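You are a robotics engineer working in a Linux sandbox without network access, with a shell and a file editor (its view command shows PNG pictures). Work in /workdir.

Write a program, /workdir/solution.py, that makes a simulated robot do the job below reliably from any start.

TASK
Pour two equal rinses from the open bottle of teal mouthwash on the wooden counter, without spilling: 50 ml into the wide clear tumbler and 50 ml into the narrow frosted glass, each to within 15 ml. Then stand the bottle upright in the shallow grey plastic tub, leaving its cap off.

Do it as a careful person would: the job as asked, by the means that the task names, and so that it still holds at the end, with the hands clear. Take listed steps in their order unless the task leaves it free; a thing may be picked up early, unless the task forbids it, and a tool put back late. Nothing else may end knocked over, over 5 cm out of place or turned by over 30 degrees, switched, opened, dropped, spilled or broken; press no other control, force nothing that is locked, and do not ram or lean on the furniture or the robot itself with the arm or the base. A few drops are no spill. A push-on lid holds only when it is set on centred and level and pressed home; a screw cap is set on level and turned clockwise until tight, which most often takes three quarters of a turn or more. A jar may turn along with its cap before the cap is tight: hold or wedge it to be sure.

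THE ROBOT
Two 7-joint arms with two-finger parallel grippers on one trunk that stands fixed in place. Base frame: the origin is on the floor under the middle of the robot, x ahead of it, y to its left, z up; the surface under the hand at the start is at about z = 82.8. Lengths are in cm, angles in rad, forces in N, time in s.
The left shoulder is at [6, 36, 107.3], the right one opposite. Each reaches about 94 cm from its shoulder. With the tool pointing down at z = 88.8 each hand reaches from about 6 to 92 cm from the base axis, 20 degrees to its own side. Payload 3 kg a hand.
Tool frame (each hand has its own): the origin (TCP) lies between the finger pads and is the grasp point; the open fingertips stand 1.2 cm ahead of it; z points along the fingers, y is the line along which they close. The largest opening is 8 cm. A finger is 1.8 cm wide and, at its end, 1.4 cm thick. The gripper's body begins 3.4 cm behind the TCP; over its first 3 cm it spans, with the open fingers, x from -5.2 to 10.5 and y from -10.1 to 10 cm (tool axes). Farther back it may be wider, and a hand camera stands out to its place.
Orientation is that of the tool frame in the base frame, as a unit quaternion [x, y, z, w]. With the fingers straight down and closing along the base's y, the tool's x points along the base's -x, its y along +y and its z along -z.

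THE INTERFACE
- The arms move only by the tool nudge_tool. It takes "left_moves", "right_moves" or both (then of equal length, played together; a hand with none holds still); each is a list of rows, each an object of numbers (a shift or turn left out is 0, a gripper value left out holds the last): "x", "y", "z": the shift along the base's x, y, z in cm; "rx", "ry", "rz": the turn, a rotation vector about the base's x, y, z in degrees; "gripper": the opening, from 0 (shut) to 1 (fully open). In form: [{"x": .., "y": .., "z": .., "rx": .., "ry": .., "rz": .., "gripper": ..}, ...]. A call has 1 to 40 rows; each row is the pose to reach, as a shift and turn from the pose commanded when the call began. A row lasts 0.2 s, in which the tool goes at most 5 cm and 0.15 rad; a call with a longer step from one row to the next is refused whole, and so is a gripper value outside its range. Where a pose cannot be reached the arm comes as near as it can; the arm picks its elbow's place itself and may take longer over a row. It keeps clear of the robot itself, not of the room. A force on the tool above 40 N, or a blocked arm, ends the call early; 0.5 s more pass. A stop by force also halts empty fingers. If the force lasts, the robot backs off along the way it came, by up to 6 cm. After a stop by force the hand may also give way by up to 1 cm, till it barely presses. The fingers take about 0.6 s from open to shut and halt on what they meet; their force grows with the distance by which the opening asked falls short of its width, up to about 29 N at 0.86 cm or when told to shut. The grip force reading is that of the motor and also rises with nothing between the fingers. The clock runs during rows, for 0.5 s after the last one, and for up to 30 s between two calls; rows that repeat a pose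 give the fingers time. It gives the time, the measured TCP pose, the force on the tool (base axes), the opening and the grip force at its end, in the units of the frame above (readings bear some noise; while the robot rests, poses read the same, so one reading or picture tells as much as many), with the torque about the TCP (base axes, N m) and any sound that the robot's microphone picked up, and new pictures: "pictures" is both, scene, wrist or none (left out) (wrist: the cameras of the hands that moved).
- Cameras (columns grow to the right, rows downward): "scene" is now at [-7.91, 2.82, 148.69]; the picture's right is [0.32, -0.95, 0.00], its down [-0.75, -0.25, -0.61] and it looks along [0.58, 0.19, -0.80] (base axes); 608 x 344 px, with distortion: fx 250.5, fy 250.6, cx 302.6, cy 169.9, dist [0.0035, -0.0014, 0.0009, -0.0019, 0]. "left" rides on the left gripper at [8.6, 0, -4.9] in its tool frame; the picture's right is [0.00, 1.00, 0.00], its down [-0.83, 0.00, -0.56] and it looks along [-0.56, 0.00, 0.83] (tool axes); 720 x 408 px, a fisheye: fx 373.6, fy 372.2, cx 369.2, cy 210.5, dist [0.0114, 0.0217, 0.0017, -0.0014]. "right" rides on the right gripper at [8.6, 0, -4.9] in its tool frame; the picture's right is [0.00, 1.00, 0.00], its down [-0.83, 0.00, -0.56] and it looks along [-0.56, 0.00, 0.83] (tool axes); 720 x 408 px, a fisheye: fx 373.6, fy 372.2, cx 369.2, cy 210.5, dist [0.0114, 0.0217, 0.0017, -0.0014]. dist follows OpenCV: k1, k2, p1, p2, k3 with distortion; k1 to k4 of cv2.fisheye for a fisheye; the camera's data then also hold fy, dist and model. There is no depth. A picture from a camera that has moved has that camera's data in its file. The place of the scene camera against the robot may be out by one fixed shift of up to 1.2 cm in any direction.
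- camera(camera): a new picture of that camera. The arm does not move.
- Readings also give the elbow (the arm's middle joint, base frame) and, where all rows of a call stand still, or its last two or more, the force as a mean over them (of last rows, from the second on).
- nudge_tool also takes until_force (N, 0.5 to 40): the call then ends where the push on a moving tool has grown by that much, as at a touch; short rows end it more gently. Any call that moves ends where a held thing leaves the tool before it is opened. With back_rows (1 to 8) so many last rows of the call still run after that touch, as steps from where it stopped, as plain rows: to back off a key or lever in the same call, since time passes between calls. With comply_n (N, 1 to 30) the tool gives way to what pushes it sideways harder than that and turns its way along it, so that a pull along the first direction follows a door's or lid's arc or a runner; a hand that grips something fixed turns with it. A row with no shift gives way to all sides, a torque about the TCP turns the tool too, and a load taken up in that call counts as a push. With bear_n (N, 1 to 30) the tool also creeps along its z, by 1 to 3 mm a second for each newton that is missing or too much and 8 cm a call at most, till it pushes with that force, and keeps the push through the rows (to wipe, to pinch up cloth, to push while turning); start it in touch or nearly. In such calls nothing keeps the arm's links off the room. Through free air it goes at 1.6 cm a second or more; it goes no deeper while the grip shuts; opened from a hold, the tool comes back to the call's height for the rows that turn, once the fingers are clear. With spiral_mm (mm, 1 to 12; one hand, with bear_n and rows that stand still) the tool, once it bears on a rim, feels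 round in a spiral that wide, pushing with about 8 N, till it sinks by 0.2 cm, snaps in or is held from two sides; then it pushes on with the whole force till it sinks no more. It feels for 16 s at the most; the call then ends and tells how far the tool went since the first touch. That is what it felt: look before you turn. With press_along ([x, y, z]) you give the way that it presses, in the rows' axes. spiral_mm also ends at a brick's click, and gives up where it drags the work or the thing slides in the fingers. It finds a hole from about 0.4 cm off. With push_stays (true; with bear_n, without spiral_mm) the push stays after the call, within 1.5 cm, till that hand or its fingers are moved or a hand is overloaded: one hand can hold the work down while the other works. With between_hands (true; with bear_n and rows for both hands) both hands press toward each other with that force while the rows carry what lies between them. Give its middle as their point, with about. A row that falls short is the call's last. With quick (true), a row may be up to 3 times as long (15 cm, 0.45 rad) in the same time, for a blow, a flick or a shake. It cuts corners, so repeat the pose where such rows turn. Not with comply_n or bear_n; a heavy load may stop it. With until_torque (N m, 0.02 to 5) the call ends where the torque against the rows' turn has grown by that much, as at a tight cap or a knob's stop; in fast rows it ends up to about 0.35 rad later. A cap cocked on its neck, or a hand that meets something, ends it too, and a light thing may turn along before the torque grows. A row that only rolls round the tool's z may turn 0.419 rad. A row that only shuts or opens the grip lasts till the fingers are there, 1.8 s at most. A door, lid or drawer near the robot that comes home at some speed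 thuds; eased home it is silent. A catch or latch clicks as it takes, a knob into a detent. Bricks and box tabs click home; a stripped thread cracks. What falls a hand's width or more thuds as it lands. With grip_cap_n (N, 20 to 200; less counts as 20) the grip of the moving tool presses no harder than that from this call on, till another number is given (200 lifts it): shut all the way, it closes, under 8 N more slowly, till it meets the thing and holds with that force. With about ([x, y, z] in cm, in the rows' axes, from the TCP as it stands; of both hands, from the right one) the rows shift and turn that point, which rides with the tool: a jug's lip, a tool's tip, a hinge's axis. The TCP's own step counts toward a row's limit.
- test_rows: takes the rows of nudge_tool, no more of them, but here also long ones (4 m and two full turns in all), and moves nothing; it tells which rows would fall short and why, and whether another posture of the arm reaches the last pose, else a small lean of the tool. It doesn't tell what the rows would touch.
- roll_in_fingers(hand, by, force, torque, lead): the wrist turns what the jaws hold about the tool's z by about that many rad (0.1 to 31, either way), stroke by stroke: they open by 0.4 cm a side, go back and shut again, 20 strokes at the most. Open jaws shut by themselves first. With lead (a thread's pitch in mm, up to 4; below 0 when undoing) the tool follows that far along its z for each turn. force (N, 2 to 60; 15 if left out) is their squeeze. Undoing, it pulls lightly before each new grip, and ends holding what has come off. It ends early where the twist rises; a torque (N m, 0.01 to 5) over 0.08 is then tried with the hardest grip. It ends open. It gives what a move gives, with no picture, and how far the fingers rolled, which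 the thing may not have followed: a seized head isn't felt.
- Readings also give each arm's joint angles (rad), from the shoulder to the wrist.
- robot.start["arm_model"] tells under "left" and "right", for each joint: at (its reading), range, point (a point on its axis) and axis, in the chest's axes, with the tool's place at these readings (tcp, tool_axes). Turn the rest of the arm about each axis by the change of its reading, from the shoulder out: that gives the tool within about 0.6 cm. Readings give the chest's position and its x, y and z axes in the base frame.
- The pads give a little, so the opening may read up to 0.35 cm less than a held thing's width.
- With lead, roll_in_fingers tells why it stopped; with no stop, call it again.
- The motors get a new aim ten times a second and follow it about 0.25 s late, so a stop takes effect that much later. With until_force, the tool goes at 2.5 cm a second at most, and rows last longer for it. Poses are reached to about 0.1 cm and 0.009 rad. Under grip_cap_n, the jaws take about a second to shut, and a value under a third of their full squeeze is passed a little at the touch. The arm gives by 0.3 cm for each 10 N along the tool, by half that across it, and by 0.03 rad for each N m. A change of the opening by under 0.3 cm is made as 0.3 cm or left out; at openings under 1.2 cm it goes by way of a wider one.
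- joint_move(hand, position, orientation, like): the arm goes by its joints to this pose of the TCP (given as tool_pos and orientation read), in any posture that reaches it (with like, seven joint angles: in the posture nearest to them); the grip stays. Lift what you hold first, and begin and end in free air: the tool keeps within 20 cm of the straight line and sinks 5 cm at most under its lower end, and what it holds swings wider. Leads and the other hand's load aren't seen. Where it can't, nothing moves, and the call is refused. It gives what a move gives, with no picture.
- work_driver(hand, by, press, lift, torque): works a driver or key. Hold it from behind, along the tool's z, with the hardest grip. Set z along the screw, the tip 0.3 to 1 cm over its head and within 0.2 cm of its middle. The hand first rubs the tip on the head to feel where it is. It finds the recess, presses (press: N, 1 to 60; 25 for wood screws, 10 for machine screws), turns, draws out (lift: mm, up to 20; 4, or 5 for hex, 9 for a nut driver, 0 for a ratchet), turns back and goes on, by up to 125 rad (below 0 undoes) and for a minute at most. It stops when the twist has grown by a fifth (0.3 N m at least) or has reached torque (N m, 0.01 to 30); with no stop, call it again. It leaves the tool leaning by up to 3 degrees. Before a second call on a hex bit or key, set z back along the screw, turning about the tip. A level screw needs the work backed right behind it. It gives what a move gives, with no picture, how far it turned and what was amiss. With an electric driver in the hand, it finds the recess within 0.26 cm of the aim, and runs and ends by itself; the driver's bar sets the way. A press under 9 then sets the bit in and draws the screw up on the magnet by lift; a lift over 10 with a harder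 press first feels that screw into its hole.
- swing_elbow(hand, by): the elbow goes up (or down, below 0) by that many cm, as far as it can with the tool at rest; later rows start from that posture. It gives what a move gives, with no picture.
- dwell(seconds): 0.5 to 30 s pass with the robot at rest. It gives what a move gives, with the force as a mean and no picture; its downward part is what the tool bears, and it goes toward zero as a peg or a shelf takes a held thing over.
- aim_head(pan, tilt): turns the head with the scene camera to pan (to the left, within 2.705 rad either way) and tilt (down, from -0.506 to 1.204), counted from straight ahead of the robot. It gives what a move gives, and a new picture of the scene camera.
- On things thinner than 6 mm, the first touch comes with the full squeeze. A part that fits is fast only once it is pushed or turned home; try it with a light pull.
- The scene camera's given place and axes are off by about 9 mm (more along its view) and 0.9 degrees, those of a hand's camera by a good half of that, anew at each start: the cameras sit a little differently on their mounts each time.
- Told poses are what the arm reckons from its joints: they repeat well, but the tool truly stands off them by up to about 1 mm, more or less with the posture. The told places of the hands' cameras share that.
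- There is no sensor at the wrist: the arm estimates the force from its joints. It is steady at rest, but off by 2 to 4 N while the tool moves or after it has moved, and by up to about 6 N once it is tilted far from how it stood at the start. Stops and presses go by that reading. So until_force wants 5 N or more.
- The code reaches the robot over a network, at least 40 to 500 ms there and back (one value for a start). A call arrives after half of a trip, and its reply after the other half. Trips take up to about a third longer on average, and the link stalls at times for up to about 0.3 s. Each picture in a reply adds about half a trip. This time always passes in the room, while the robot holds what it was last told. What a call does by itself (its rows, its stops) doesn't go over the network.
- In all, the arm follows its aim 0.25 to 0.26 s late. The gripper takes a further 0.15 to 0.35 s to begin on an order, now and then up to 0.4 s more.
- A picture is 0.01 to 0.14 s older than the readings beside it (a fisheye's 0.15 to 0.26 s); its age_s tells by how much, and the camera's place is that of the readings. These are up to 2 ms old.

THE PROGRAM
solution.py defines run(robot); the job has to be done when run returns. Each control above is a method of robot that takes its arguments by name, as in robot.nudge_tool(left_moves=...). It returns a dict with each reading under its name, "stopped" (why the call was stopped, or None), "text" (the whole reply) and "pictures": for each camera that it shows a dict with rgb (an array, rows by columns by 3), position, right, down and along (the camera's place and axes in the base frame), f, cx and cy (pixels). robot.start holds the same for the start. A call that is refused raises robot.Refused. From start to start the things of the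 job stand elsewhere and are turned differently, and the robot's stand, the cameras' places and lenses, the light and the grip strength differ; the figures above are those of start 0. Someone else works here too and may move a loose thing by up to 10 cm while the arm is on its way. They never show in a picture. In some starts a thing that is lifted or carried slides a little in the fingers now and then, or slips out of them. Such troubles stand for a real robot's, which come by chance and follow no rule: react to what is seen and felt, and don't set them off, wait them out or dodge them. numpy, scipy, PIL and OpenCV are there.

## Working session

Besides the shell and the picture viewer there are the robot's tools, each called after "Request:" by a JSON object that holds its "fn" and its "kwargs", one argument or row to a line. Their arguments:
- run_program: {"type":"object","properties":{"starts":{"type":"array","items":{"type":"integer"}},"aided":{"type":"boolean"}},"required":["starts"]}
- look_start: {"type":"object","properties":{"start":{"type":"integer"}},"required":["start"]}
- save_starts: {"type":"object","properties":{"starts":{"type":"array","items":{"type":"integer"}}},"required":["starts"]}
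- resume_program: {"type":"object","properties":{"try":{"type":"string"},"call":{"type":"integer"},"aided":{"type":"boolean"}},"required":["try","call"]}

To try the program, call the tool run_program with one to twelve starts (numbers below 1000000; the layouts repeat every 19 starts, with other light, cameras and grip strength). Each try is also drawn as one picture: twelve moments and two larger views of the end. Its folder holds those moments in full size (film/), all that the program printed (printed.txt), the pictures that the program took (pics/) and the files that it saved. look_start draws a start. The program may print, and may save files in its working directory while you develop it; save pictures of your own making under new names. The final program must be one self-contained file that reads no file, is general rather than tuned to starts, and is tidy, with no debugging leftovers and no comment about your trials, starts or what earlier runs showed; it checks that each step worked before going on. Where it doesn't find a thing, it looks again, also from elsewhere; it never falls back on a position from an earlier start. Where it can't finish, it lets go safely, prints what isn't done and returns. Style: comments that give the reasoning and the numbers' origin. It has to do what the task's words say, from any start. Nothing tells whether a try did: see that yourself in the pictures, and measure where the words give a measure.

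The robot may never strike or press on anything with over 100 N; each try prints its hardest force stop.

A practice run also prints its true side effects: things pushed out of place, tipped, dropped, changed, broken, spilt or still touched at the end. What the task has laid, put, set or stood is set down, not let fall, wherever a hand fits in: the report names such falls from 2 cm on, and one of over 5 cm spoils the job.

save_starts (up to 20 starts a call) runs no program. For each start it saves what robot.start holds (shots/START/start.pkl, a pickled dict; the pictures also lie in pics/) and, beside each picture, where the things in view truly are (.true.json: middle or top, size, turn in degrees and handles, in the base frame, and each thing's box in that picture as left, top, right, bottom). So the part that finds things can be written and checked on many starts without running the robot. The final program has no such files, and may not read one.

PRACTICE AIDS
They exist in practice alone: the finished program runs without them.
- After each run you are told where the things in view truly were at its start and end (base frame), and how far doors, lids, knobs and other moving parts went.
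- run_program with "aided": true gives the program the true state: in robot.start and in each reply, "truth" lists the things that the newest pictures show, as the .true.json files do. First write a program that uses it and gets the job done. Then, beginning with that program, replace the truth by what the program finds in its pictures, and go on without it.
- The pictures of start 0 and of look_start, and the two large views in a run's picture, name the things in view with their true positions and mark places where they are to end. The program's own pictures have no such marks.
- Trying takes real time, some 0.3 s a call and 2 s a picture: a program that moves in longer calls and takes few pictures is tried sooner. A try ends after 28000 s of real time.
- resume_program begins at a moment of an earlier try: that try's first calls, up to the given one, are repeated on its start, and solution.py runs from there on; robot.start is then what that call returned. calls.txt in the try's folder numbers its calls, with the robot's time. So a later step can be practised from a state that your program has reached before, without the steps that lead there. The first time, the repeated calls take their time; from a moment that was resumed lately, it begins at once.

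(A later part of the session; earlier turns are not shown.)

View /tmp/w1.png

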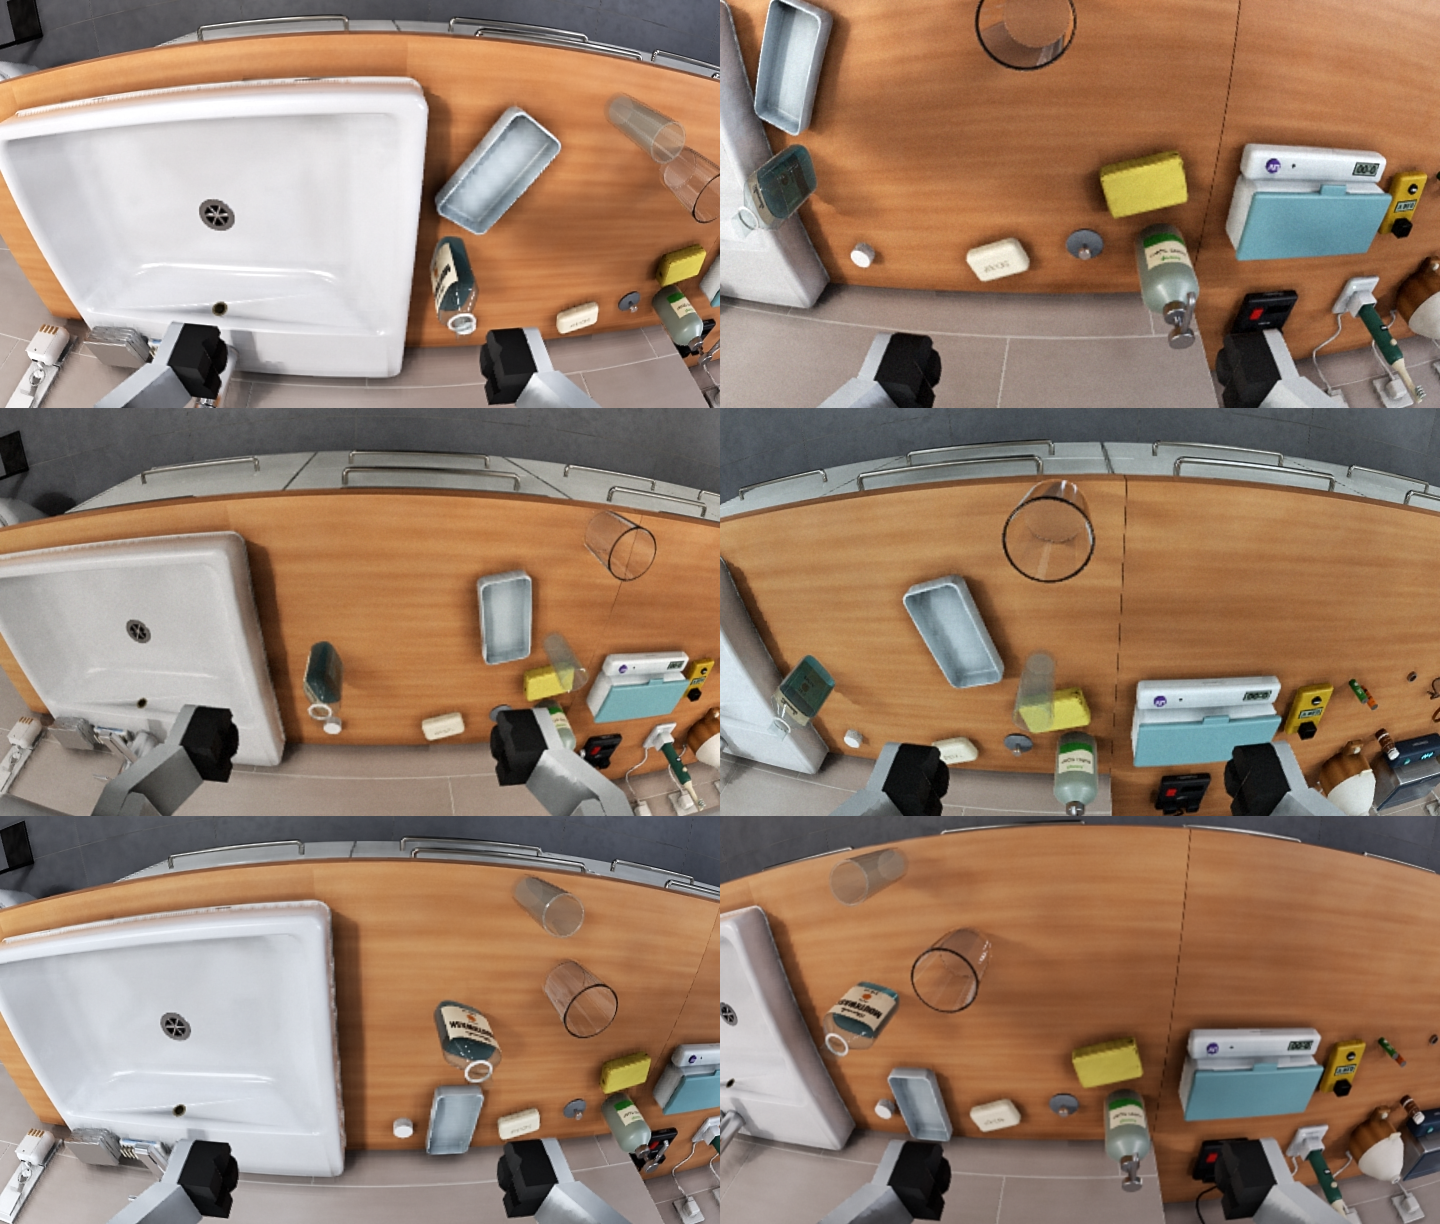

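View /tmp/w7.png

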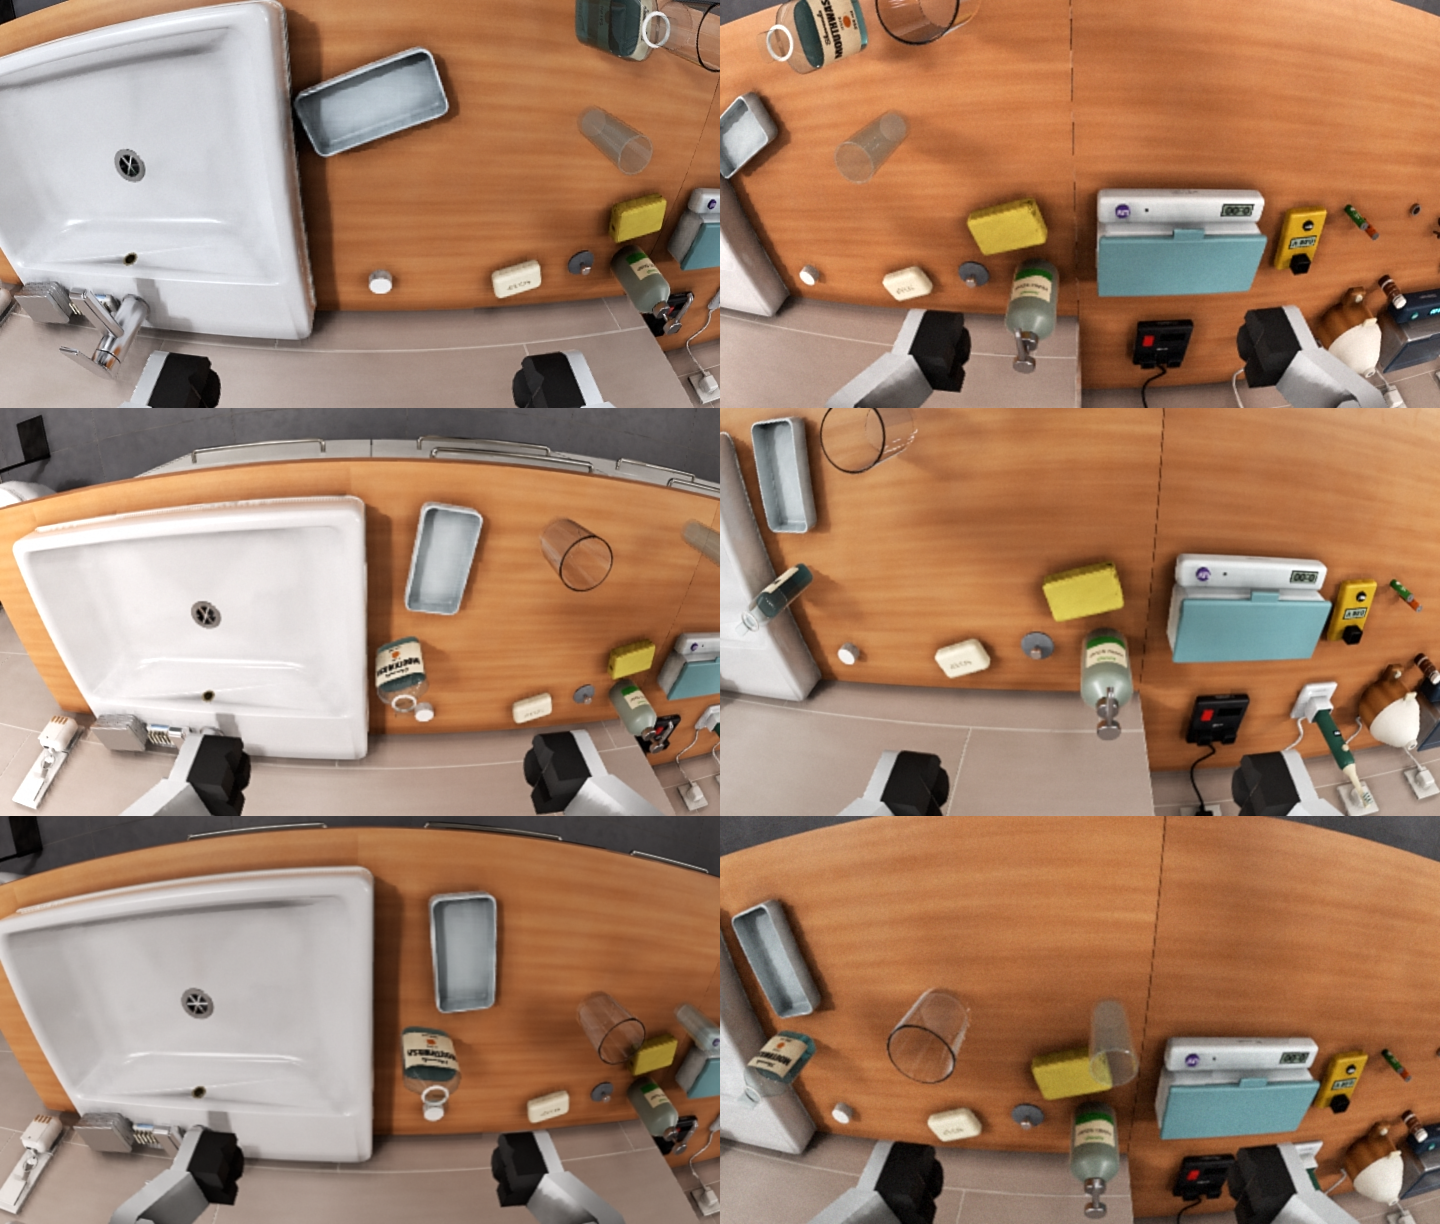

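```bash
mkdir -p /workdir/dev && cd /workdir && cat > dev/lib.py <<'EOF'
import numpy as np, cv2, pickle, json, glob
from scipy.spatial.transform import Rotation as Rot
def unit(v): v=np.asarray(v,float); return v/np.linalg.norm(v)
def rotm(v): return Rot.from_rotvec(np.asarray(v,float)).as_matrix()
def rotv(R): return Rot.from_matrix(R).as_rotvec()
def tool_R(az,pitch,cam_up=True):
    """tool z at azimuth az, pitch below the horizontal (deg); cam_up: tool x is the upper side"""
    a,p=np.radians([az,pitch])
    z=np.array([np.cos(a)*np.cos(p),np.sin(a)*np.cos(p),-np.sin(p)])
    x=np.array([np.cos(a)*np.sin(p),np.sin(a)*np.sin(p),np.cos(p)])
    if not cam_up: x=-x
    return np.c_[x,np.cross(z,x),z]
class Kin:
    def __init__(s,start,hand):
        m=start['arm_model'][hand]; c=np.array(start['chest position'])
        s.at=np.array(m['at']); s.rng=np.array(m['range']); s.pt=np.array(m['point'])+c
        s.ax=np.array([unit(a) for a in m['axis']]); s.tcp=np.array(m['tcp'])+c
        u,_,vt=np.linalg.svd(np.array(m['tool_axes']).T); s.R0=u@vt
    def fk(s,q):
        R=np.eye(3); t=np.zeros(3); P=[];A=[]
        for i in range(7):
            P.append(R@s.pt[i]+t); A.append(R@s.ax[i])
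            Ri=cv2.Rodrigues(s.ax[i]*(q[i]-s.at[i]))[0]
            t=t+R@(s.pt[i]-Ri@s.pt[i]); R=R@Ri
        return R@s.tcp+t,R@s.R0,np.array(P),np.array(A)
    def ik(s,p,R,q0,n=60,margin=0.05):
        q=np.array(q0,float)
        for _ in range(n):
            t,Rt,P,A=s.fk(q)
            e=np.r_[(p-t)/30,cv2.Rodrigues(R@Rt.T)[0].ravel()]
            if np.linalg.norm(e)<1e-3: return q,True
            J=np.r_[np.cross(A,t-P).T/30,A.T]
            dq=J.T@np.linalg.solve(J@J.T+0.003*np.eye(6),e)
            dq*=min(1,0.4/np.abs(dq).max())
            q=np.clip(q+dq,s.rng[:,0]+margin,s.rng[:,1]-margin)
        return q,False
class Cam:
    def __init__(s,d,rgb=None):
        s.d=d; s.rgb=d.get('rgb') if rgb is None else rgb
        s.p=np.array(d['position'],float); s.R=np.c_[d['right'],d['down'],d['along']]
        s.f=np.array([d['f'],d['fy']]); s.c=np.array([d['cx'],d['cy']]); s.k=np.array(d['dist'],float); s.fish=d['model']=='fisheye'
    def proj(s,P):
        P=np.asarray(P,float); X=(P-s.p)@s.R
        if s.fish:
            r=np.hypot(X[...,0],X[...,1])+1e-9; th=np.arctan2(r,X[...,2]); t2=th*th
            d=th*(1+t2*(s.k[0]+t2*(s.k[1]+t2*(s.k[2]+t2*s.k[3]))))
            return X[...,:2]*(d/r)[...,None]*s.f+s.c
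        x=X[...,0]/X[...,2];y=X[...,1]/X[...,2];r2=x*x+y*y;k=s.k
        g=1+r2*(k[0]+r2*(k[1]+r2*k[4]))
        return np.stack([x*g+2*k[2]*x*y+k[3]*(r2+2*x*x),y*g+k[2]*(r2+2*y*y)+2*k[3]*x*y],-1)*s.f+s.c
    def ray(s,uv):
        m=(np.asarray(uv,float)-s.c)/s.f
        if s.fish:
            d=np.hypot(m[...,0],m[...,1])+1e-9; th=d.copy()
            for _ in range(8):
                t2=th*th; th=d/(1+t2*(s.k[0]+t2*(s.k[1]+t2*(s.k[2]+t2*s.k[3]))))
            v=np.concatenate([m*(np.sin(th)/d)[...,None],np.cos(th)[...,None]],-1)
        else:
            v=np.concatenate([m,np.ones(m.shape[:-1]+(1,))],-1); v/=np.linalg.norm(v,axis=-1,keepdims=True)
        return v@s.R.T
    def at_z(s,uv,z):
        r=s.ray(uv); return s.p+r*((z-s.p[2])/r[...,2])[...,None]
def load_cam(png):
    d=json.load(open(png[:-4]+'.json')); return Cam(d,cv2.imread(png)[...,::-1].copy())
def truth(s):
    th={}
    for f in glob.glob(f'/workdir/shots/{s}/pics/*.true.json'):
        for t in json.load(open(f))['things']: th[t['name']]=t
    return th
def start(s): return pickle.load(open(f'/workdir/shots/{s}/start.pkl','rb'))
class Bot:
    def __init__(s,robot):
        s.r=robot; s.last=robot.start; s.cmd={}
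        for h in('left','right'): s.sync(h)
    def meas(s,h): return np.array(s.last[h+'_tool_pos']),Rot.from_quat(s.last[h+'_orientation']).as_matrix()
    def q(s,h): return np.array(s.last[h+'_joint angles'])
    def sync(s,h): s.cmd[h]=s.meas(h)
    def path(s,h,poses,grip=None,pictures=None,**kw):
        for i in range(0,len(poses),40):
            p0,R0=s.cmd[h]; rows=[]
            for p,R in poses[i:i+40]:
                row=dict(zip(('x','y','z','rx','ry','rz'),map(float,np.r_[p-p0,np.degrees(rotv(R@R0.T))])))
                if grip is not None: row['gripper']=grip
                rows.append(row)
            k=dict(kw)
            if pictures and i+40>=len(poses): k['pictures']=pictures
            s.last=s.r.nudge_tool(**{h+'_moves':rows},**k)
            s.cmd[h]=poses[i:i+40][-1]
            if s.last['stopped']:
                print('STOPPED',s.last['stopped']); s.sync(h); break
        p,R=s.meas(h); e=np.linalg.norm(p-s.cmd[h][0]); a=np.linalg.norm(rotv(R@s.cmd[h][1].T))
        if e>0.5 or a>0.03: print('short',e,a,s.q(h))
        return s.last
    def go(s,h,p=None,R=None,step=3,turn=0.12,hold=0,**kw):
        p0,R0=s.cmd[h]; p=p0 if p is None else np.array(p,float); R=R0 if R is None else R
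        v=rotv(R@R0.T); n=int(max(1,np.ceil(max(np.linalg.norm(p-p0)/step,np.linalg.norm(v)/turn))))
        return s.path(h,[(p0+(p-p0)*t,rotm(v*t)@R0) for t in np.arange(1,n+1)/n]+[(p,R)]*hold,**kw)
    def pic(s,c):
        s.last=s.r.camera(camera=c); return Cam(s.last['pictures'][c])
EOF
cat > solution.py <<'EOF'
import sys, os
sys.path.insert(0,'/workdir/dev')
from lib import *
def run(robot):
    print(os.getcwd()); print(robot.start.get('truth'))
    b=Bot(robot)
    # left camera: side views of the glasses
    b.go('left',[38,21,100],tool_R(0,50,False)); b.pic('left')
    b.go('left',[38,21,92],tool_R(0,45,False)); b.pic('left')
    print(b.last['text'])
    b.go('left',[38,21,112],tool_R(0,60,False))
    b.go('left',[60,0,112],tool_R(-90,60,False)); 
    b.go('left',[62,-8,97],tool_R(-90,40,False)); b.pic('left')
    b.go('left',[62,-12,96],tool_R(-90,35,False)); b.pic('left')
    b.go('left',[61,-5,123],tool_R(-90,35,False)); b.pic('left')
    print(b.last['text'])
    b.go('right',None,tool_R(90,90,False)); b.pic('left')
    b.go('right',None,tool_R(-60,90,False),grip=0.5); b.pic('left')
    b.go('left',[50,15,120],tool_R(-45,70,False))
    b.go('right',[48,-21,110],tool_R(0,60,False),grip=1)
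    b.go('right',[50,-21,96],tool_R(0,40,False)); b.pic('right')
    b.go('right',[50,-21,110],tool_R(0,60,False))
    b.go('right',[66,-21,105],tool_R(0,110,False)); b.pic('right')
    print(b.last['text'])
EOF
```

```text
(no output)
```

Request:
{"fn": "run_program", "kwargs": {
  "starts": [0],
  "aided": true
}}

```text
start 0: the program ran to its end; ended at 38 s after 23 calls; force stops 0; side effects: none; picture: runs/002_start0/film.png
truly, at the start (base frame, cm): mouthwash bottle middle [62.1, -20.9, 90.1], turned -1.0 degrees; rinsing cup middle [50.2, 22.3, 87.4], turned -93.0 degrees; toothbrush glass middle [61.7, 20.3, 88.1], turned 162.0 degrees; drip tub middle [55.3, -8.0, 84.2], turned -71.0 degrees; cotton ball middle [97.2, -33.3, 121.6], turned -109.0 degrees; roll-on deodorant middle [98.0, -25.9, 125.5], turned -98.0 degrees; cotton bud pot middle [100.0, -20.5, 124.9], turned -85.0 degrees; hair wax jar middle [100.0, -12.1, 124.4], turned -98.0 degrees; deodorant stick middle [103.5, -29.3, 126.3], turned -88.0 degrees; hair clay jar middle [100.2, -5.2, 124.5], turned -98.0 degrees
truly, at the end (base frame, cm): mouthwash bottle middle [62.1, -20.9, 90.1], turned -1.0 degrees; rinsing cup middle [50.2, 22.3, 87.4], turned -93.0 degrees; toothbrush glass middle [61.7, 20.3, 88.1], turned 162.0 degrees; drip tub middle [55.3, -8.0, 84.2], turned -71.0 degrees; mouthwash bottle cap middle [87.0, -17.0, 83.8], turned -90.0 degrees; roll-on deodorant middle [98.0, -25.9, 125.5], turned -98.0 degrees; cotton ball middle [97.2, -33.3, 121.6], turned -109.0 degrees; cotton bud pot middle [100.0, -20.5, 124.9], turned -85.0 degrees; soap bar middle [87.0, 5.0, 84.1], turned -70.0 degrees; hair wax jar middle [100.0, -12.1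, 124.4], turned -98.0 degrees; roll-on deodorant cap middle [98.0, -25.9, 129.1], turned -98.0 degrees; cotton bud pot lid middle [100.0, -20.5, 128.4], turned -85.0 degrees; hair wax jar lid middle [100.0, -12.1, 127.0], turned -98.0 degrees; soap dispenser pump middle [83.8, 27.0, 98.8], slid to -0.0 (shut 0.0, open 1.4); basin tap lever middle [87.5, -57.5, 102.7], turned to -0.0 degrees (shut 0.0, open 26.0); deodorant stick middle [103.5, -29.3, 126.3], turned -88.0 degrees
truly, parts that move: ultraviolet box start button slides from 0 (shut) to 3 (open) mm: -0 at the start, -0 to -0 on the way, -0 at the end; top vanity drawer slides from 0 (shut) to 350 (open) mm: 0 at the start, 0 to 0 on the way, 0 at the end; soap dispenser pump slides from 0 (shut) to 14 (open) mm: -0 at the start, -0 to -0 on the way, -0 at the end; basin tap lever turns from 0 (shut) to 26 (open) degrees: -0 at the start, -0 to -0 on the way, -0 at the end
/workdir/runs/002_start0
[{'name': 'mouthwash bottle', 'centre': [62.1, -20.9, 90.1], 'size': [7.6, 4.2, 14.6], 'yaw': -1.0, 'tilt': 0, 'foot_top_z': [82.8, 97.4]}, {'name': 'rinsing cup', 'centre': [50.2, 22.3, 87.4], 'size': [8.0, 7.8, 9.2], 'yaw': -93.0, 'tilt': 0, 'foot_top_z': [82.8, 92.0]}, {'name': 'toothbrush glass', 'centre': [61.7, 20.3, 88.1], 'size': [5.0, 5.0, 10.5], 'yaw': 162.0, 'tilt': 0, 'foot_top_z': [82.8, 93.3]}, {'name': 'drip tub', 'centre': [55.3, -8.0, 84.2], 'size': [8.0, 16.0, 2.8], 'yaw': -71.0, 'tilt': 0, 'foot_top_z': [82.8, 85.6]}, {'name': 'cotton ball', 'centre': [97.2, -33.3, 121.6], 'size': [3.8, 3.6, 3.3], 'yaw': -109.0, 'tilt': 60, 'foot_top_z': [118.5, 124.7]}, {'name': 'roll-on deodorant', 'centre': [98.0, -25.9, 125.5], 'size': [4.2, 4.2, 8.6], 'yaw': -98.0, 'tilt': 0, 'foot_top_z': [121.2, 129.8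]}, {'name': 'cotton bud pot', 'centre': [100.0, -20.5, 124.9], 'size': [4.8, 4.8, 7.4], 'yaw': -85.0, 'tilt': 0, 'foot_top_z': [121.2, 128.6]}, {'name': 'hair wax jar', 'centre': [100.0, -12.1, 124.4], 'size': [5.4, 5.4, 5.6], 'yaw': -98.0, 'tilt': 0, 'foot_top_z': [121.6, 127.2]}, {'name': 'deodorant stick', 'centre': [103.5, -29.3, 126.3], 'size': [5.2, 2.7, 10.2], 'yaw': -88.0, 'tilt': 0, 'foot_top_z': [121.2, 131.4]}, {'name': 'hair clay jar', 'centre': [100.2, -5.2, 124.5], 'size': [5.8, 5.8, 5.8], 'yaw': -98.0, 'tilt': 0, 'foot_top_z': [121.6, 127.4]}]
taken
taken
taken
```

```bash
cd /workdir && ls -R runs/002_start0 | head -70; cat runs/002_start0/calls.txt | cut -c1-200; cat runs/002_start0/printed.txt | tail -5 | cut -c1-300
```

```text
runs/002_start0:
calls.txt
film
film.png
pics
printed.txt
solution.py

runs/002_start0/film:
00_0s.png
01_7s.png
02_7s.png
03_13s.png
04_20s.png
05_20s.png
06_26s.png
07_26s.png
08_31s.png
09_37s.png
10_37s.png
11_38s.png

runs/002_start0/pics:
000_left.json
000_left.png
000_right.json
000_right.png
000_scene.json
000_scene.png
002_left.json
002_left.png
004_left.json
004_left.png
010_left.json
010_left.png
012_left.json
012_left.png
014_left.json
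014_left.png
017_left.json
017_left.png
020_left.json
020_left.png
025_right.json
025_right.png
029_right.json
029_right.png
1 3.2 s nudge_tool
2 3.3 s camera
3 4.6 s nudge_tool
4 4.8 s camera
5 7.0 s nudge_tool
6 10.8 s nudge_tool
7 12.7 s nudge_tool
8 12.8 s camera
9 14.0 s nudge_tool
10 14.1 s camera
11 16.8 s nudge_tool
12 17.0 s camera
13 20.5 s nudge_tool
14 20.6 s camera
15 25.8 s nudge_tool
16 25.9 s camera
17 28.4 s nudge_tool
18 31.1 s nudge_tool
19 32.9 s nudge_tool
20 33.1 s camera
21 35.0 s nudge_tool
22 37.3 s nudge_tool
23 37.4 s camera
/workdir/runs/002_start0
[{'name': 'mouthwash bottle', 'centre': [62.1, -20.9, 90.1], 'size': [7.6, 4.2, 14.6], 'yaw': -1.0, 'tilt': 0, 'foot_top_z': [82.8, 97.4]}, {'name': 'rinsing cup', 'centre': [50.2, 22.3, 87.4], 'size': [8.0, 7.8, 9.2], 'yaw': -93.0, 'tilt': 0, 'foot_top_z': [82.8, 92.0]}, {'name': 'toothbrush glass'
taken
taken
taken
```

View /workdir/runs/002_start0/film.png

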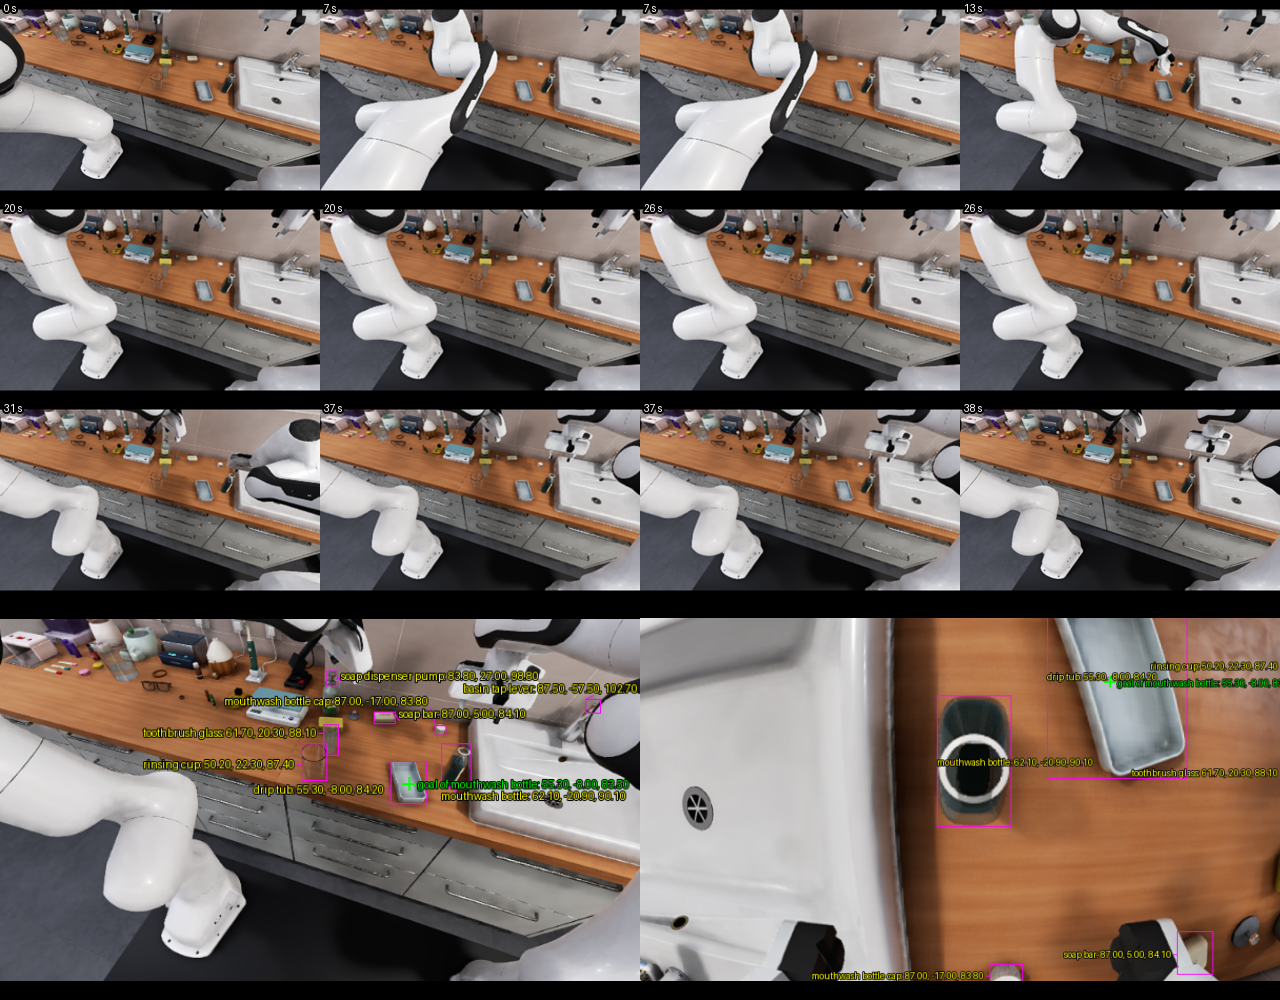

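```bash
cd /workdir && cat > dev/mont.py <<'EOF'
import sys
from PIL import Image, ImageDraw
out=sys.argv[1]; cols=int(sys.argv[2]); sc=float(sys.argv[3]); fs=sys.argv[4:]
ims=[Image.open(f).convert('RGB') for f in fs]
w=int(max(i.size[0] for i in ims)*sc); h=int(max(i.size[1] for i in ims)*sc)
W=Image.new('RGB',(w*cols,h*((len(ims)+cols-1)//cols)))
for j,(i,f) in enumerate(zip(ims,fs)):
    i=i.resize((int(i.size[0]*sc),int(i.size[1]*sc)),Image.LANCZOS); ImageDraw.Draw(i).text((3,3),f.split('/')[-1],fill=(0,255,0))
    W.paste(i,((j%cols)*w,(j//cols)*h))
W.save(out)
EOF
cd runs/002_start0/pics; python3 /workdir/dev/mont.py /tmp/a.png 2 1 002_left.png 004_left.png 010_left.png 012_left.png 014_left.png 017_left.png 020_left.png 025_right.png
```

```text
(no output)
```

View /tmp/a.png

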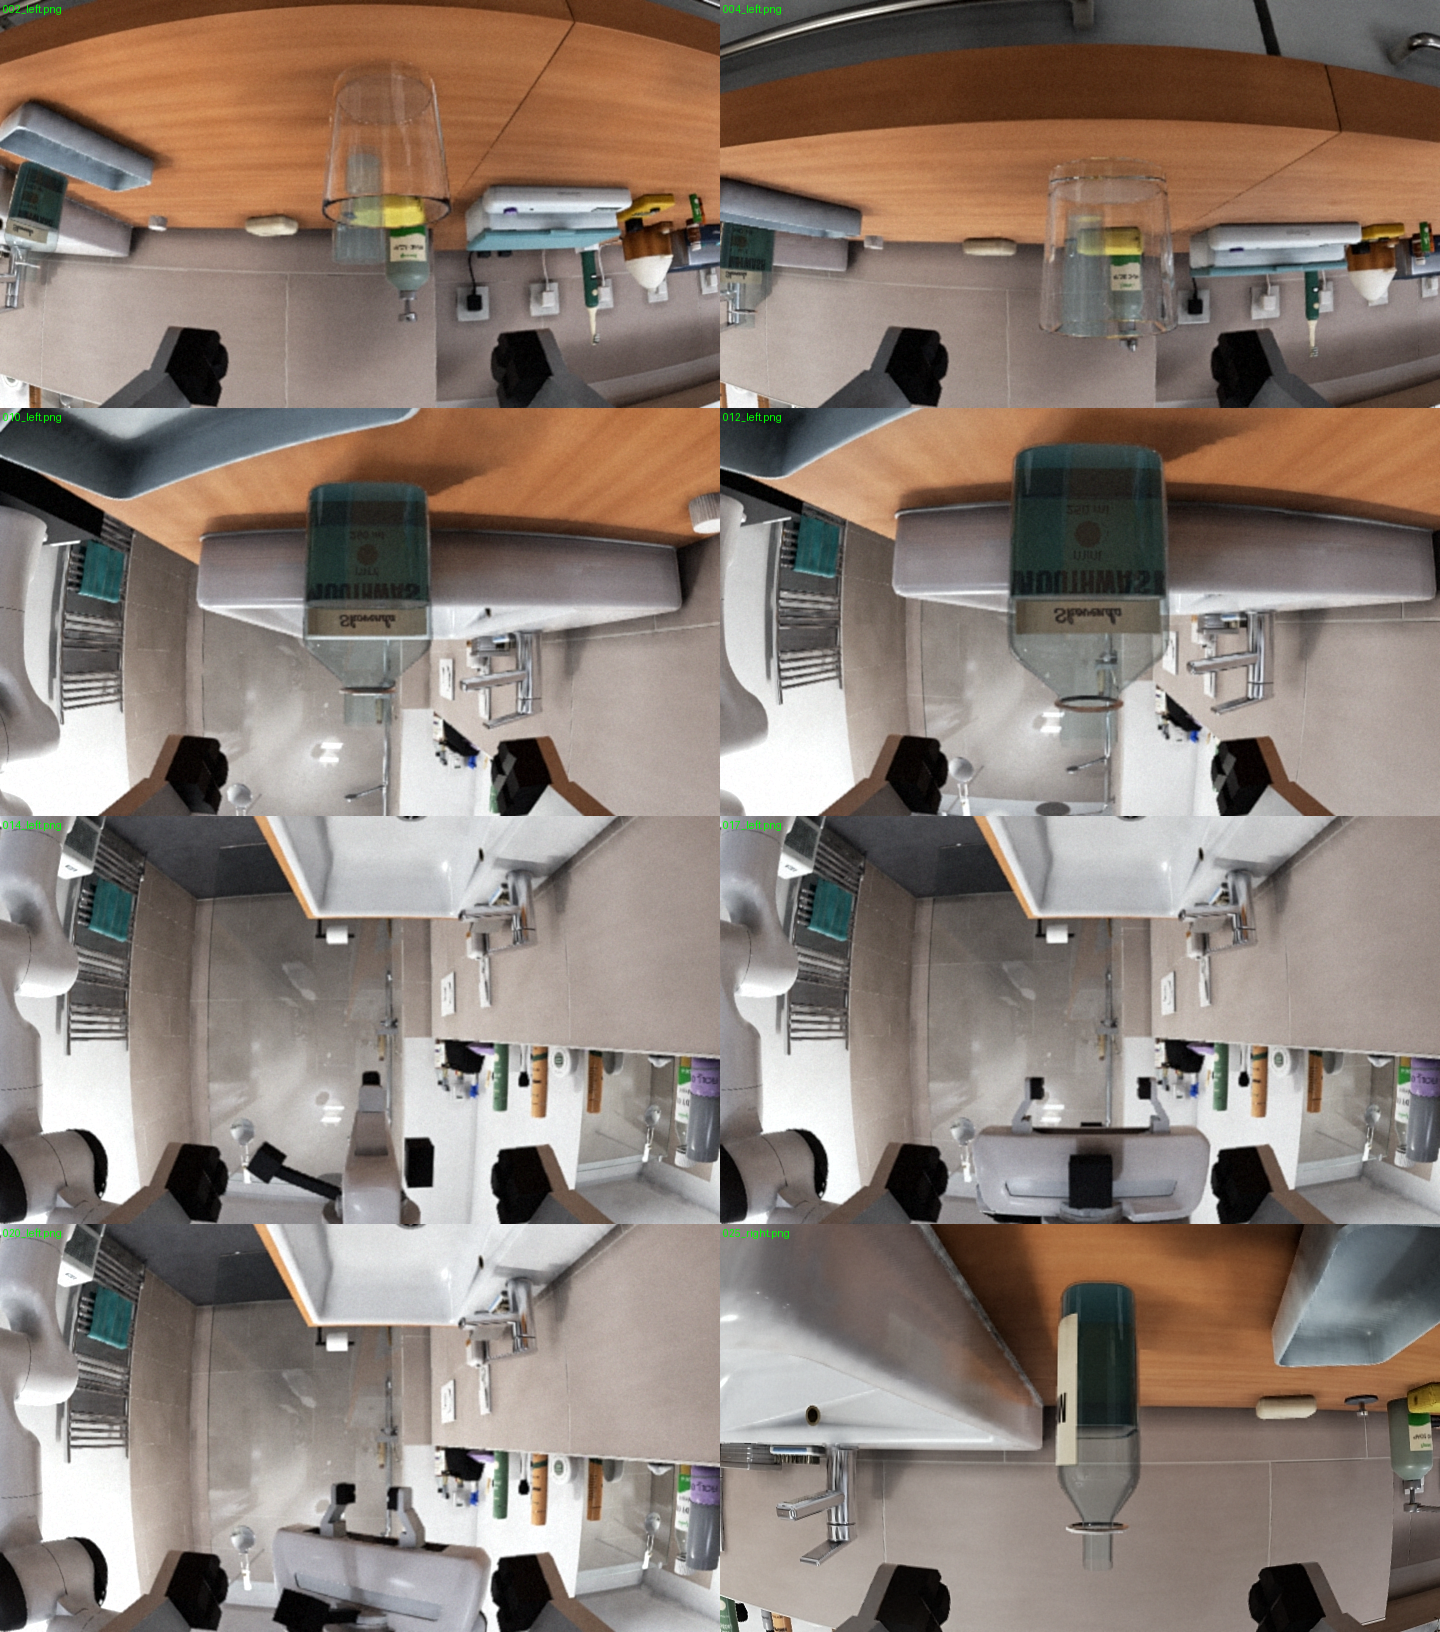

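```bash
cd /workdir && cat >> dev/lib.py <<'EOF'
def ortho(cam,o,u,v,ur,vr,ppc=40,grid=True):
    """picture of the plane through o spanned by u (right) and v (up)"""
    U,V=np.meshgrid(np.arange(ur[0],ur[1],1/ppc),np.arange(vr[1],vr[0],-1/ppc))
    uv=cam.proj(np.asarray(o)+U[...,None]*np.asarray(u,float)+V[...,None]*np.asarray(v,float)).astype(np.float32)
    im=cv2.remap(cam.rgb,uv[...,0],uv[...,1],cv2.INTER_CUBIC)
    if grid:
        for a in range(int(np.ceil(ur[0])),int(ur[1])+1):
            for b in range(int(np.ceil(vr[0])),int(vr[1])+1):
                cv2.circle(im,(int((a-ur[0])*ppc),int((vr[1]-b)*ppc)),1,(255,0,0) if a and b%5 else (0,255,0),-1)
            cv2.putText(im,str(a),(int((a-ur[0])*ppc),12),0,0.35,(255,255,0))
        for b in range(int(np.ceil(vr[0])),int(vr[1])+1): cv2.putText(im,str(b),(0,int((vr[1]-b)*ppc)),0,0.35,(255,255,0))
    return im
def save(f,im): cv2.imwrite(f,np.ascontiguousarray(im[...,::-1]))
EOF
cd dev && python3 -c "
from lib import *
d='/workdir/runs/002_start0/pics/'
a=ortho(load_cam(d+'012_left.png'),[62.1,-20.9,82.8],[1,0,0],[0,0,1],(-5,5),(-1,16),50)
b=ortho(load_cam(d+'025_right.png'),[62.1,-20.9,82.8],[0,1,0],[0,0,1],(-4,4),(-1,16),50)
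c=ortho(load_cam(d+'004_left.png'),[50.2,22.3,82.8],[0,1,0],[0,0,1],(-6,6),(-1,16),50)
im=np.hstack([a,b,c]); im=(255*(im/255.)**0.75).astype(np.uint8)
save('/tmp/a.png',im)
a=ortho(load_cam(d+'014_left.png'),[61.25,-27.03,123.45],[-1,0,0],[0,0,1],(-8,13),(-3,12),35)
b=ortho(load_cam(d+'017_left.png'),[61.25,-27.03,123.45],[-1,0,0],[0,0,1],(-11,11),(-3,12),35)
im=np.hstack([a,b]); im=(255*(im/255.)**0.75).astype(np.uint8)
save('/tmp/b.png',im)
"
```

```text
(no output)
```

View /tmp/a.png

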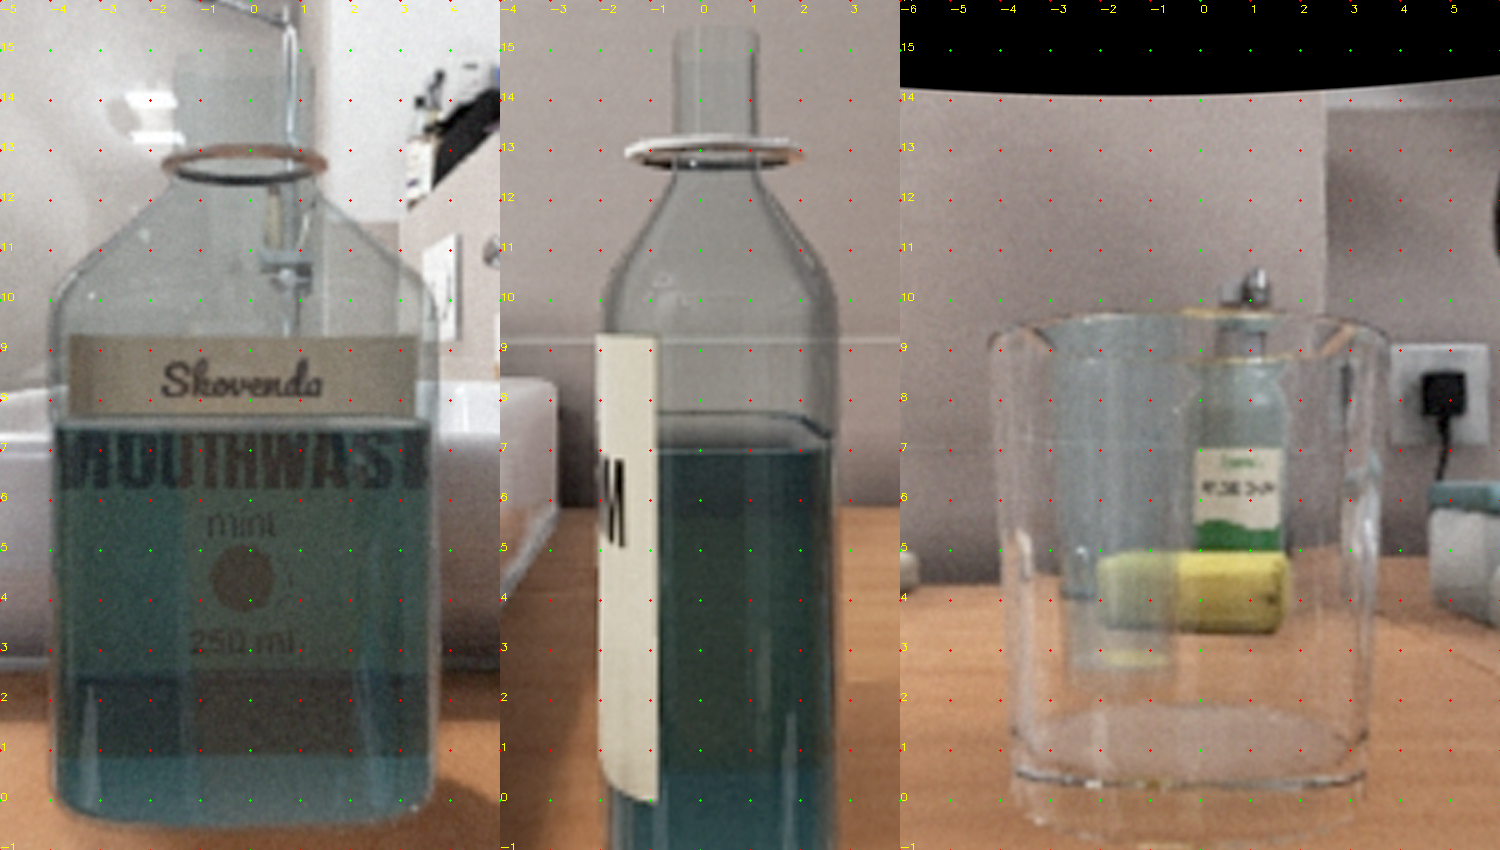

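View /tmp/b.png

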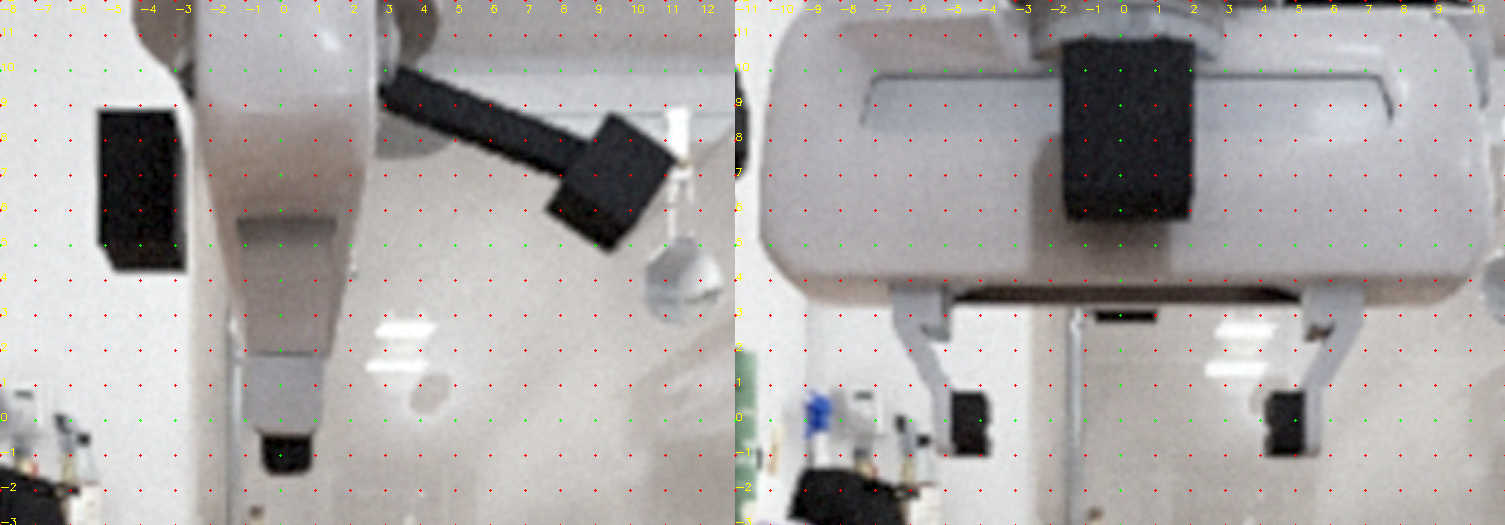

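```bash
cd /workdir && cat >> dev/lib.py <<'EOF'
def look_R(cam_pos,target):
    """tool pose (camera under the hand) that puts the hand camera at cam_pos, aimed at target"""
    d=np.asarray(target,float)-cam_pos; az=np.degrees(np.arctan2(d[1],d[0])); el=np.degrees(np.arctan2(-d[2],np.hypot(d[0],d[1])))
    R=tool_R(az,el+34,False); return np.asarray(cam_pos)-R@[8.6,0,-4.9],R
def turn_path(p0,az0,pi0,p1,az1,pi1,up=True,step=3,turn=6.):
    n=int(max(1,np.ceil(max(np.linalg.norm(np.subtract(p1,p0))/step,np.hypot(az1-az0,pi1-pi0)/turn))))
    return [(np.array(p0)+np.subtract(p1,p0)*t,tool_R(az0+(az1-az0)*t,pi0+(pi1-pi0)*t,up)) for t in np.arange(1,n+1)/n]
EOF
cat > solution.py <<'EOF'
import sys, os
sys.path.insert(0,'/workdir/dev')
from lib import *
def run(robot):
    T={t['name']:t for t in robot.start['truth']}
    b=Bot(robot); Z=82.8
    B=np.array(T['mouthwash bottle']['centre']); B[2]=Z; az=T['mouthwash bottle']['yaw']; al=45
    G=np.array(T['rinsing cup']['centre']); G[2]=Z
    N=np.array(T['toothbrush glass']['centre']); N[2]=Z
    u=np.array([np.cos(np.radians(az)),np.sin(np.radians(az)),0]); gx,gz=-1.7,8.0
    g=B+u*gx+[0,0,gz]; R=tool_R(az,al); pre=g-R[:,2]*8
    p0=b.cmd['right'][0]
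    b.path('right',turn_path(p0,-180,90,pre+[0,0,15],az,al)); print(b.q('right'))
    b.go('right',pre); b.pic('right'); b.go('right',g,step=1.5); b.pic('right'); print(b.q('right'))
    b.go('left',*look_R(np.array([50,12,103.]),B+[0,0,8])); b.pic('left')
    r=b.go('right',grip=0); print(r['text'])
    b.pic('right')
    r=b.go('right',g+[0,0,14],step=1.5,hold=3); print(r['text']); b.pic('right'); b.pic('left')
    b.go('left',*look_R(G+[0,24,17],G+[0,0,5])); b.pic('left')
    def pose(C,az,th,h):
        R=tool_R(az,al+th); a=np.radians(al); dx,dz=1.3-gx,14.6-gz
        lip=np.array([dx*np.sin(a)+dz*np.cos(a),0,dx*np.cos(a)-dz*np.sin(a)])
        u=np.array([np.cos(np.radians(az)),np.sin(np.radians(az)),0])
        return C-u*0.7+[0,0,h]-R@lip,R
    paz=30
    p,R=pose(G,paz,0,27); b.path('right',turn_path(b.cmd['right'][0],az,al,p,paz,al))
    b.path('right',[pose(G,paz,t,27-8*t/50) for t in np.arange(2.5,50.1,2.5)]); b.pic('left'); print(b.q('right'))
    th=50
    for t1 in (56,60,63,66,69,72,75,78):
        r=b.path('right',[pose(G,paz,t,np.interp(t,[50,70,90],[19,15,12.5])) for t in np.arange(th+.5,t1+.1,.5)],pictures='both'); th=t1
        b.pic('left'); robot.dwell(seconds=3); b.pic('left')
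        print(th,r['time_s'],r['right_force'],r['right_wrist_torque'],r['right_gripper_width'],[t for t in b.last['truth'] if t['name'] in('mouthwash bottle',)])
    print(b.last['truth']); print(b.q('right'))
    b.path('right',[pose(G,paz,t,np.interp(t,[0,50,70,90],[27,19,15,12.5])) for t in np.arange(th-2,-.1,-2)]); b.pic('left'); b.pic('right')
EOF
```

```text
(no output)
```

Request:
{"fn": "run_program", "kwargs": {
  "starts": [5],
  "aided": true
}}

```text
start 5: the program crashed; ended at 12 s after 5 calls; force stops 0; side effects: none; picture: runs/003_start5/film.png
truly, at the start (base frame, cm): mouthwash bottle middle [64.7, -32.6, 90.1], turned 13.0 degrees; rinsing cup middle [56.8, 1.0, 87.4], turned 118.0 degrees; toothbrush glass middle [55.2, -9.2, 88.1], turned 25.0 degrees; drip tub middle [59.4, -18.0, 84.2], turned 89.0 degrees; soap dispenser pump middle [88.8, 17.0, 98.8], slid to -0.0 (shut 0.0, open 1.4); cleaning sponge middle [80.0, 14.0, 84.3]; ultraviolet box start button middle [76.3, 29.0, 86.1], slid to -0.0 (shut 0.0, open 0.3)
truly, at the end (base frame, cm): mouthwash bottle middle [64.7, -32.6, 90.1], turned 13.0 degrees; rinsing cup middle [56.8, 1.0, 87.4], turned 118.0 degrees; toothbrush glass middle [55.2, -9.2, 88.1], turned 25.0 degrees; drip tub middle [59.4, -18.0, 84.2], turned 89.0 degrees; mouthwash bottle cap middle [92.0, -27.0, 83.8], turned -90.0 degrees; top vanity drawer middle [68.6, -7.0, 68.2], slid to 0.0 (shut 0.0, open 35.0); soap dispenser pump middle [88.8, 17.0, 98.8], slid to -0.0 (shut 0.0, open 1.4); soap bar middle [92.0, -5.0, 84.1], turned -70.0 degrees; cleaning sponge middle [80.0, 14.0, 84.3]; ultraviolet box start button middle [76.3, 29.0, 86.1], slid to -0.0 (shut 0.0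, open 0.3)
truly, parts that move: soap dispenser pump slides from 0 (shut) to 14 (open) mm: -0 at the start, -0 to -0 on the way, -0 at the end; ultraviolet box start button slides from 0 (shut) to 3 (open) mm: -0 at the start, -0 to -0 on the way, -0 at the end; top vanity drawer slides from 0 (shut) to 350 (open) mm: 0 at the start, 0 to 0 on the way, 0 at the end
[ 0.688 -0.442 -0.747  2.632 -0.524  0.093 -2.995]
Traceback (most recent call last):
  File "solution.py", line 14, in run
    b.go('right',pre); b.pic('right'); b.go('right',g,step=1.5); b.pic('right'); print(b.q('right'))
                                                                                       ~~~^^^^^^^^^
  File "/workdir/dev/lib.py", line 76, in q
    def q(s,h): return np.array(s.last[h+'_joint angles'])
                                ~~~~~~^^^^^^^^^^^^^^^^^^^
KeyError: 'right_joint angles'
```

```bash
cd /workdir && python3 - <<'EOF'
s=open('dev/lib.py').read()
s=s.replace("s.last=s.r.camera(camera=c); return Cam(s.last['pictures'][c])","s.shot=s.r.camera(camera=c); return Cam(s.shot['pictures'][c])")
open('dev/lib.py','w').write(s)
s=open('solution.py').read()
s=s.replace("b.last['truth']","b.shot['truth']")
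open('solution.py','w').write(s)
EOF
grep -n "s.shot" dev/lib.py; ls runs
```

```text
99:        s.shot=s.r.camera(camera=c); return Cam(s.shot['pictures'][c])
002_start0
003_start5
```

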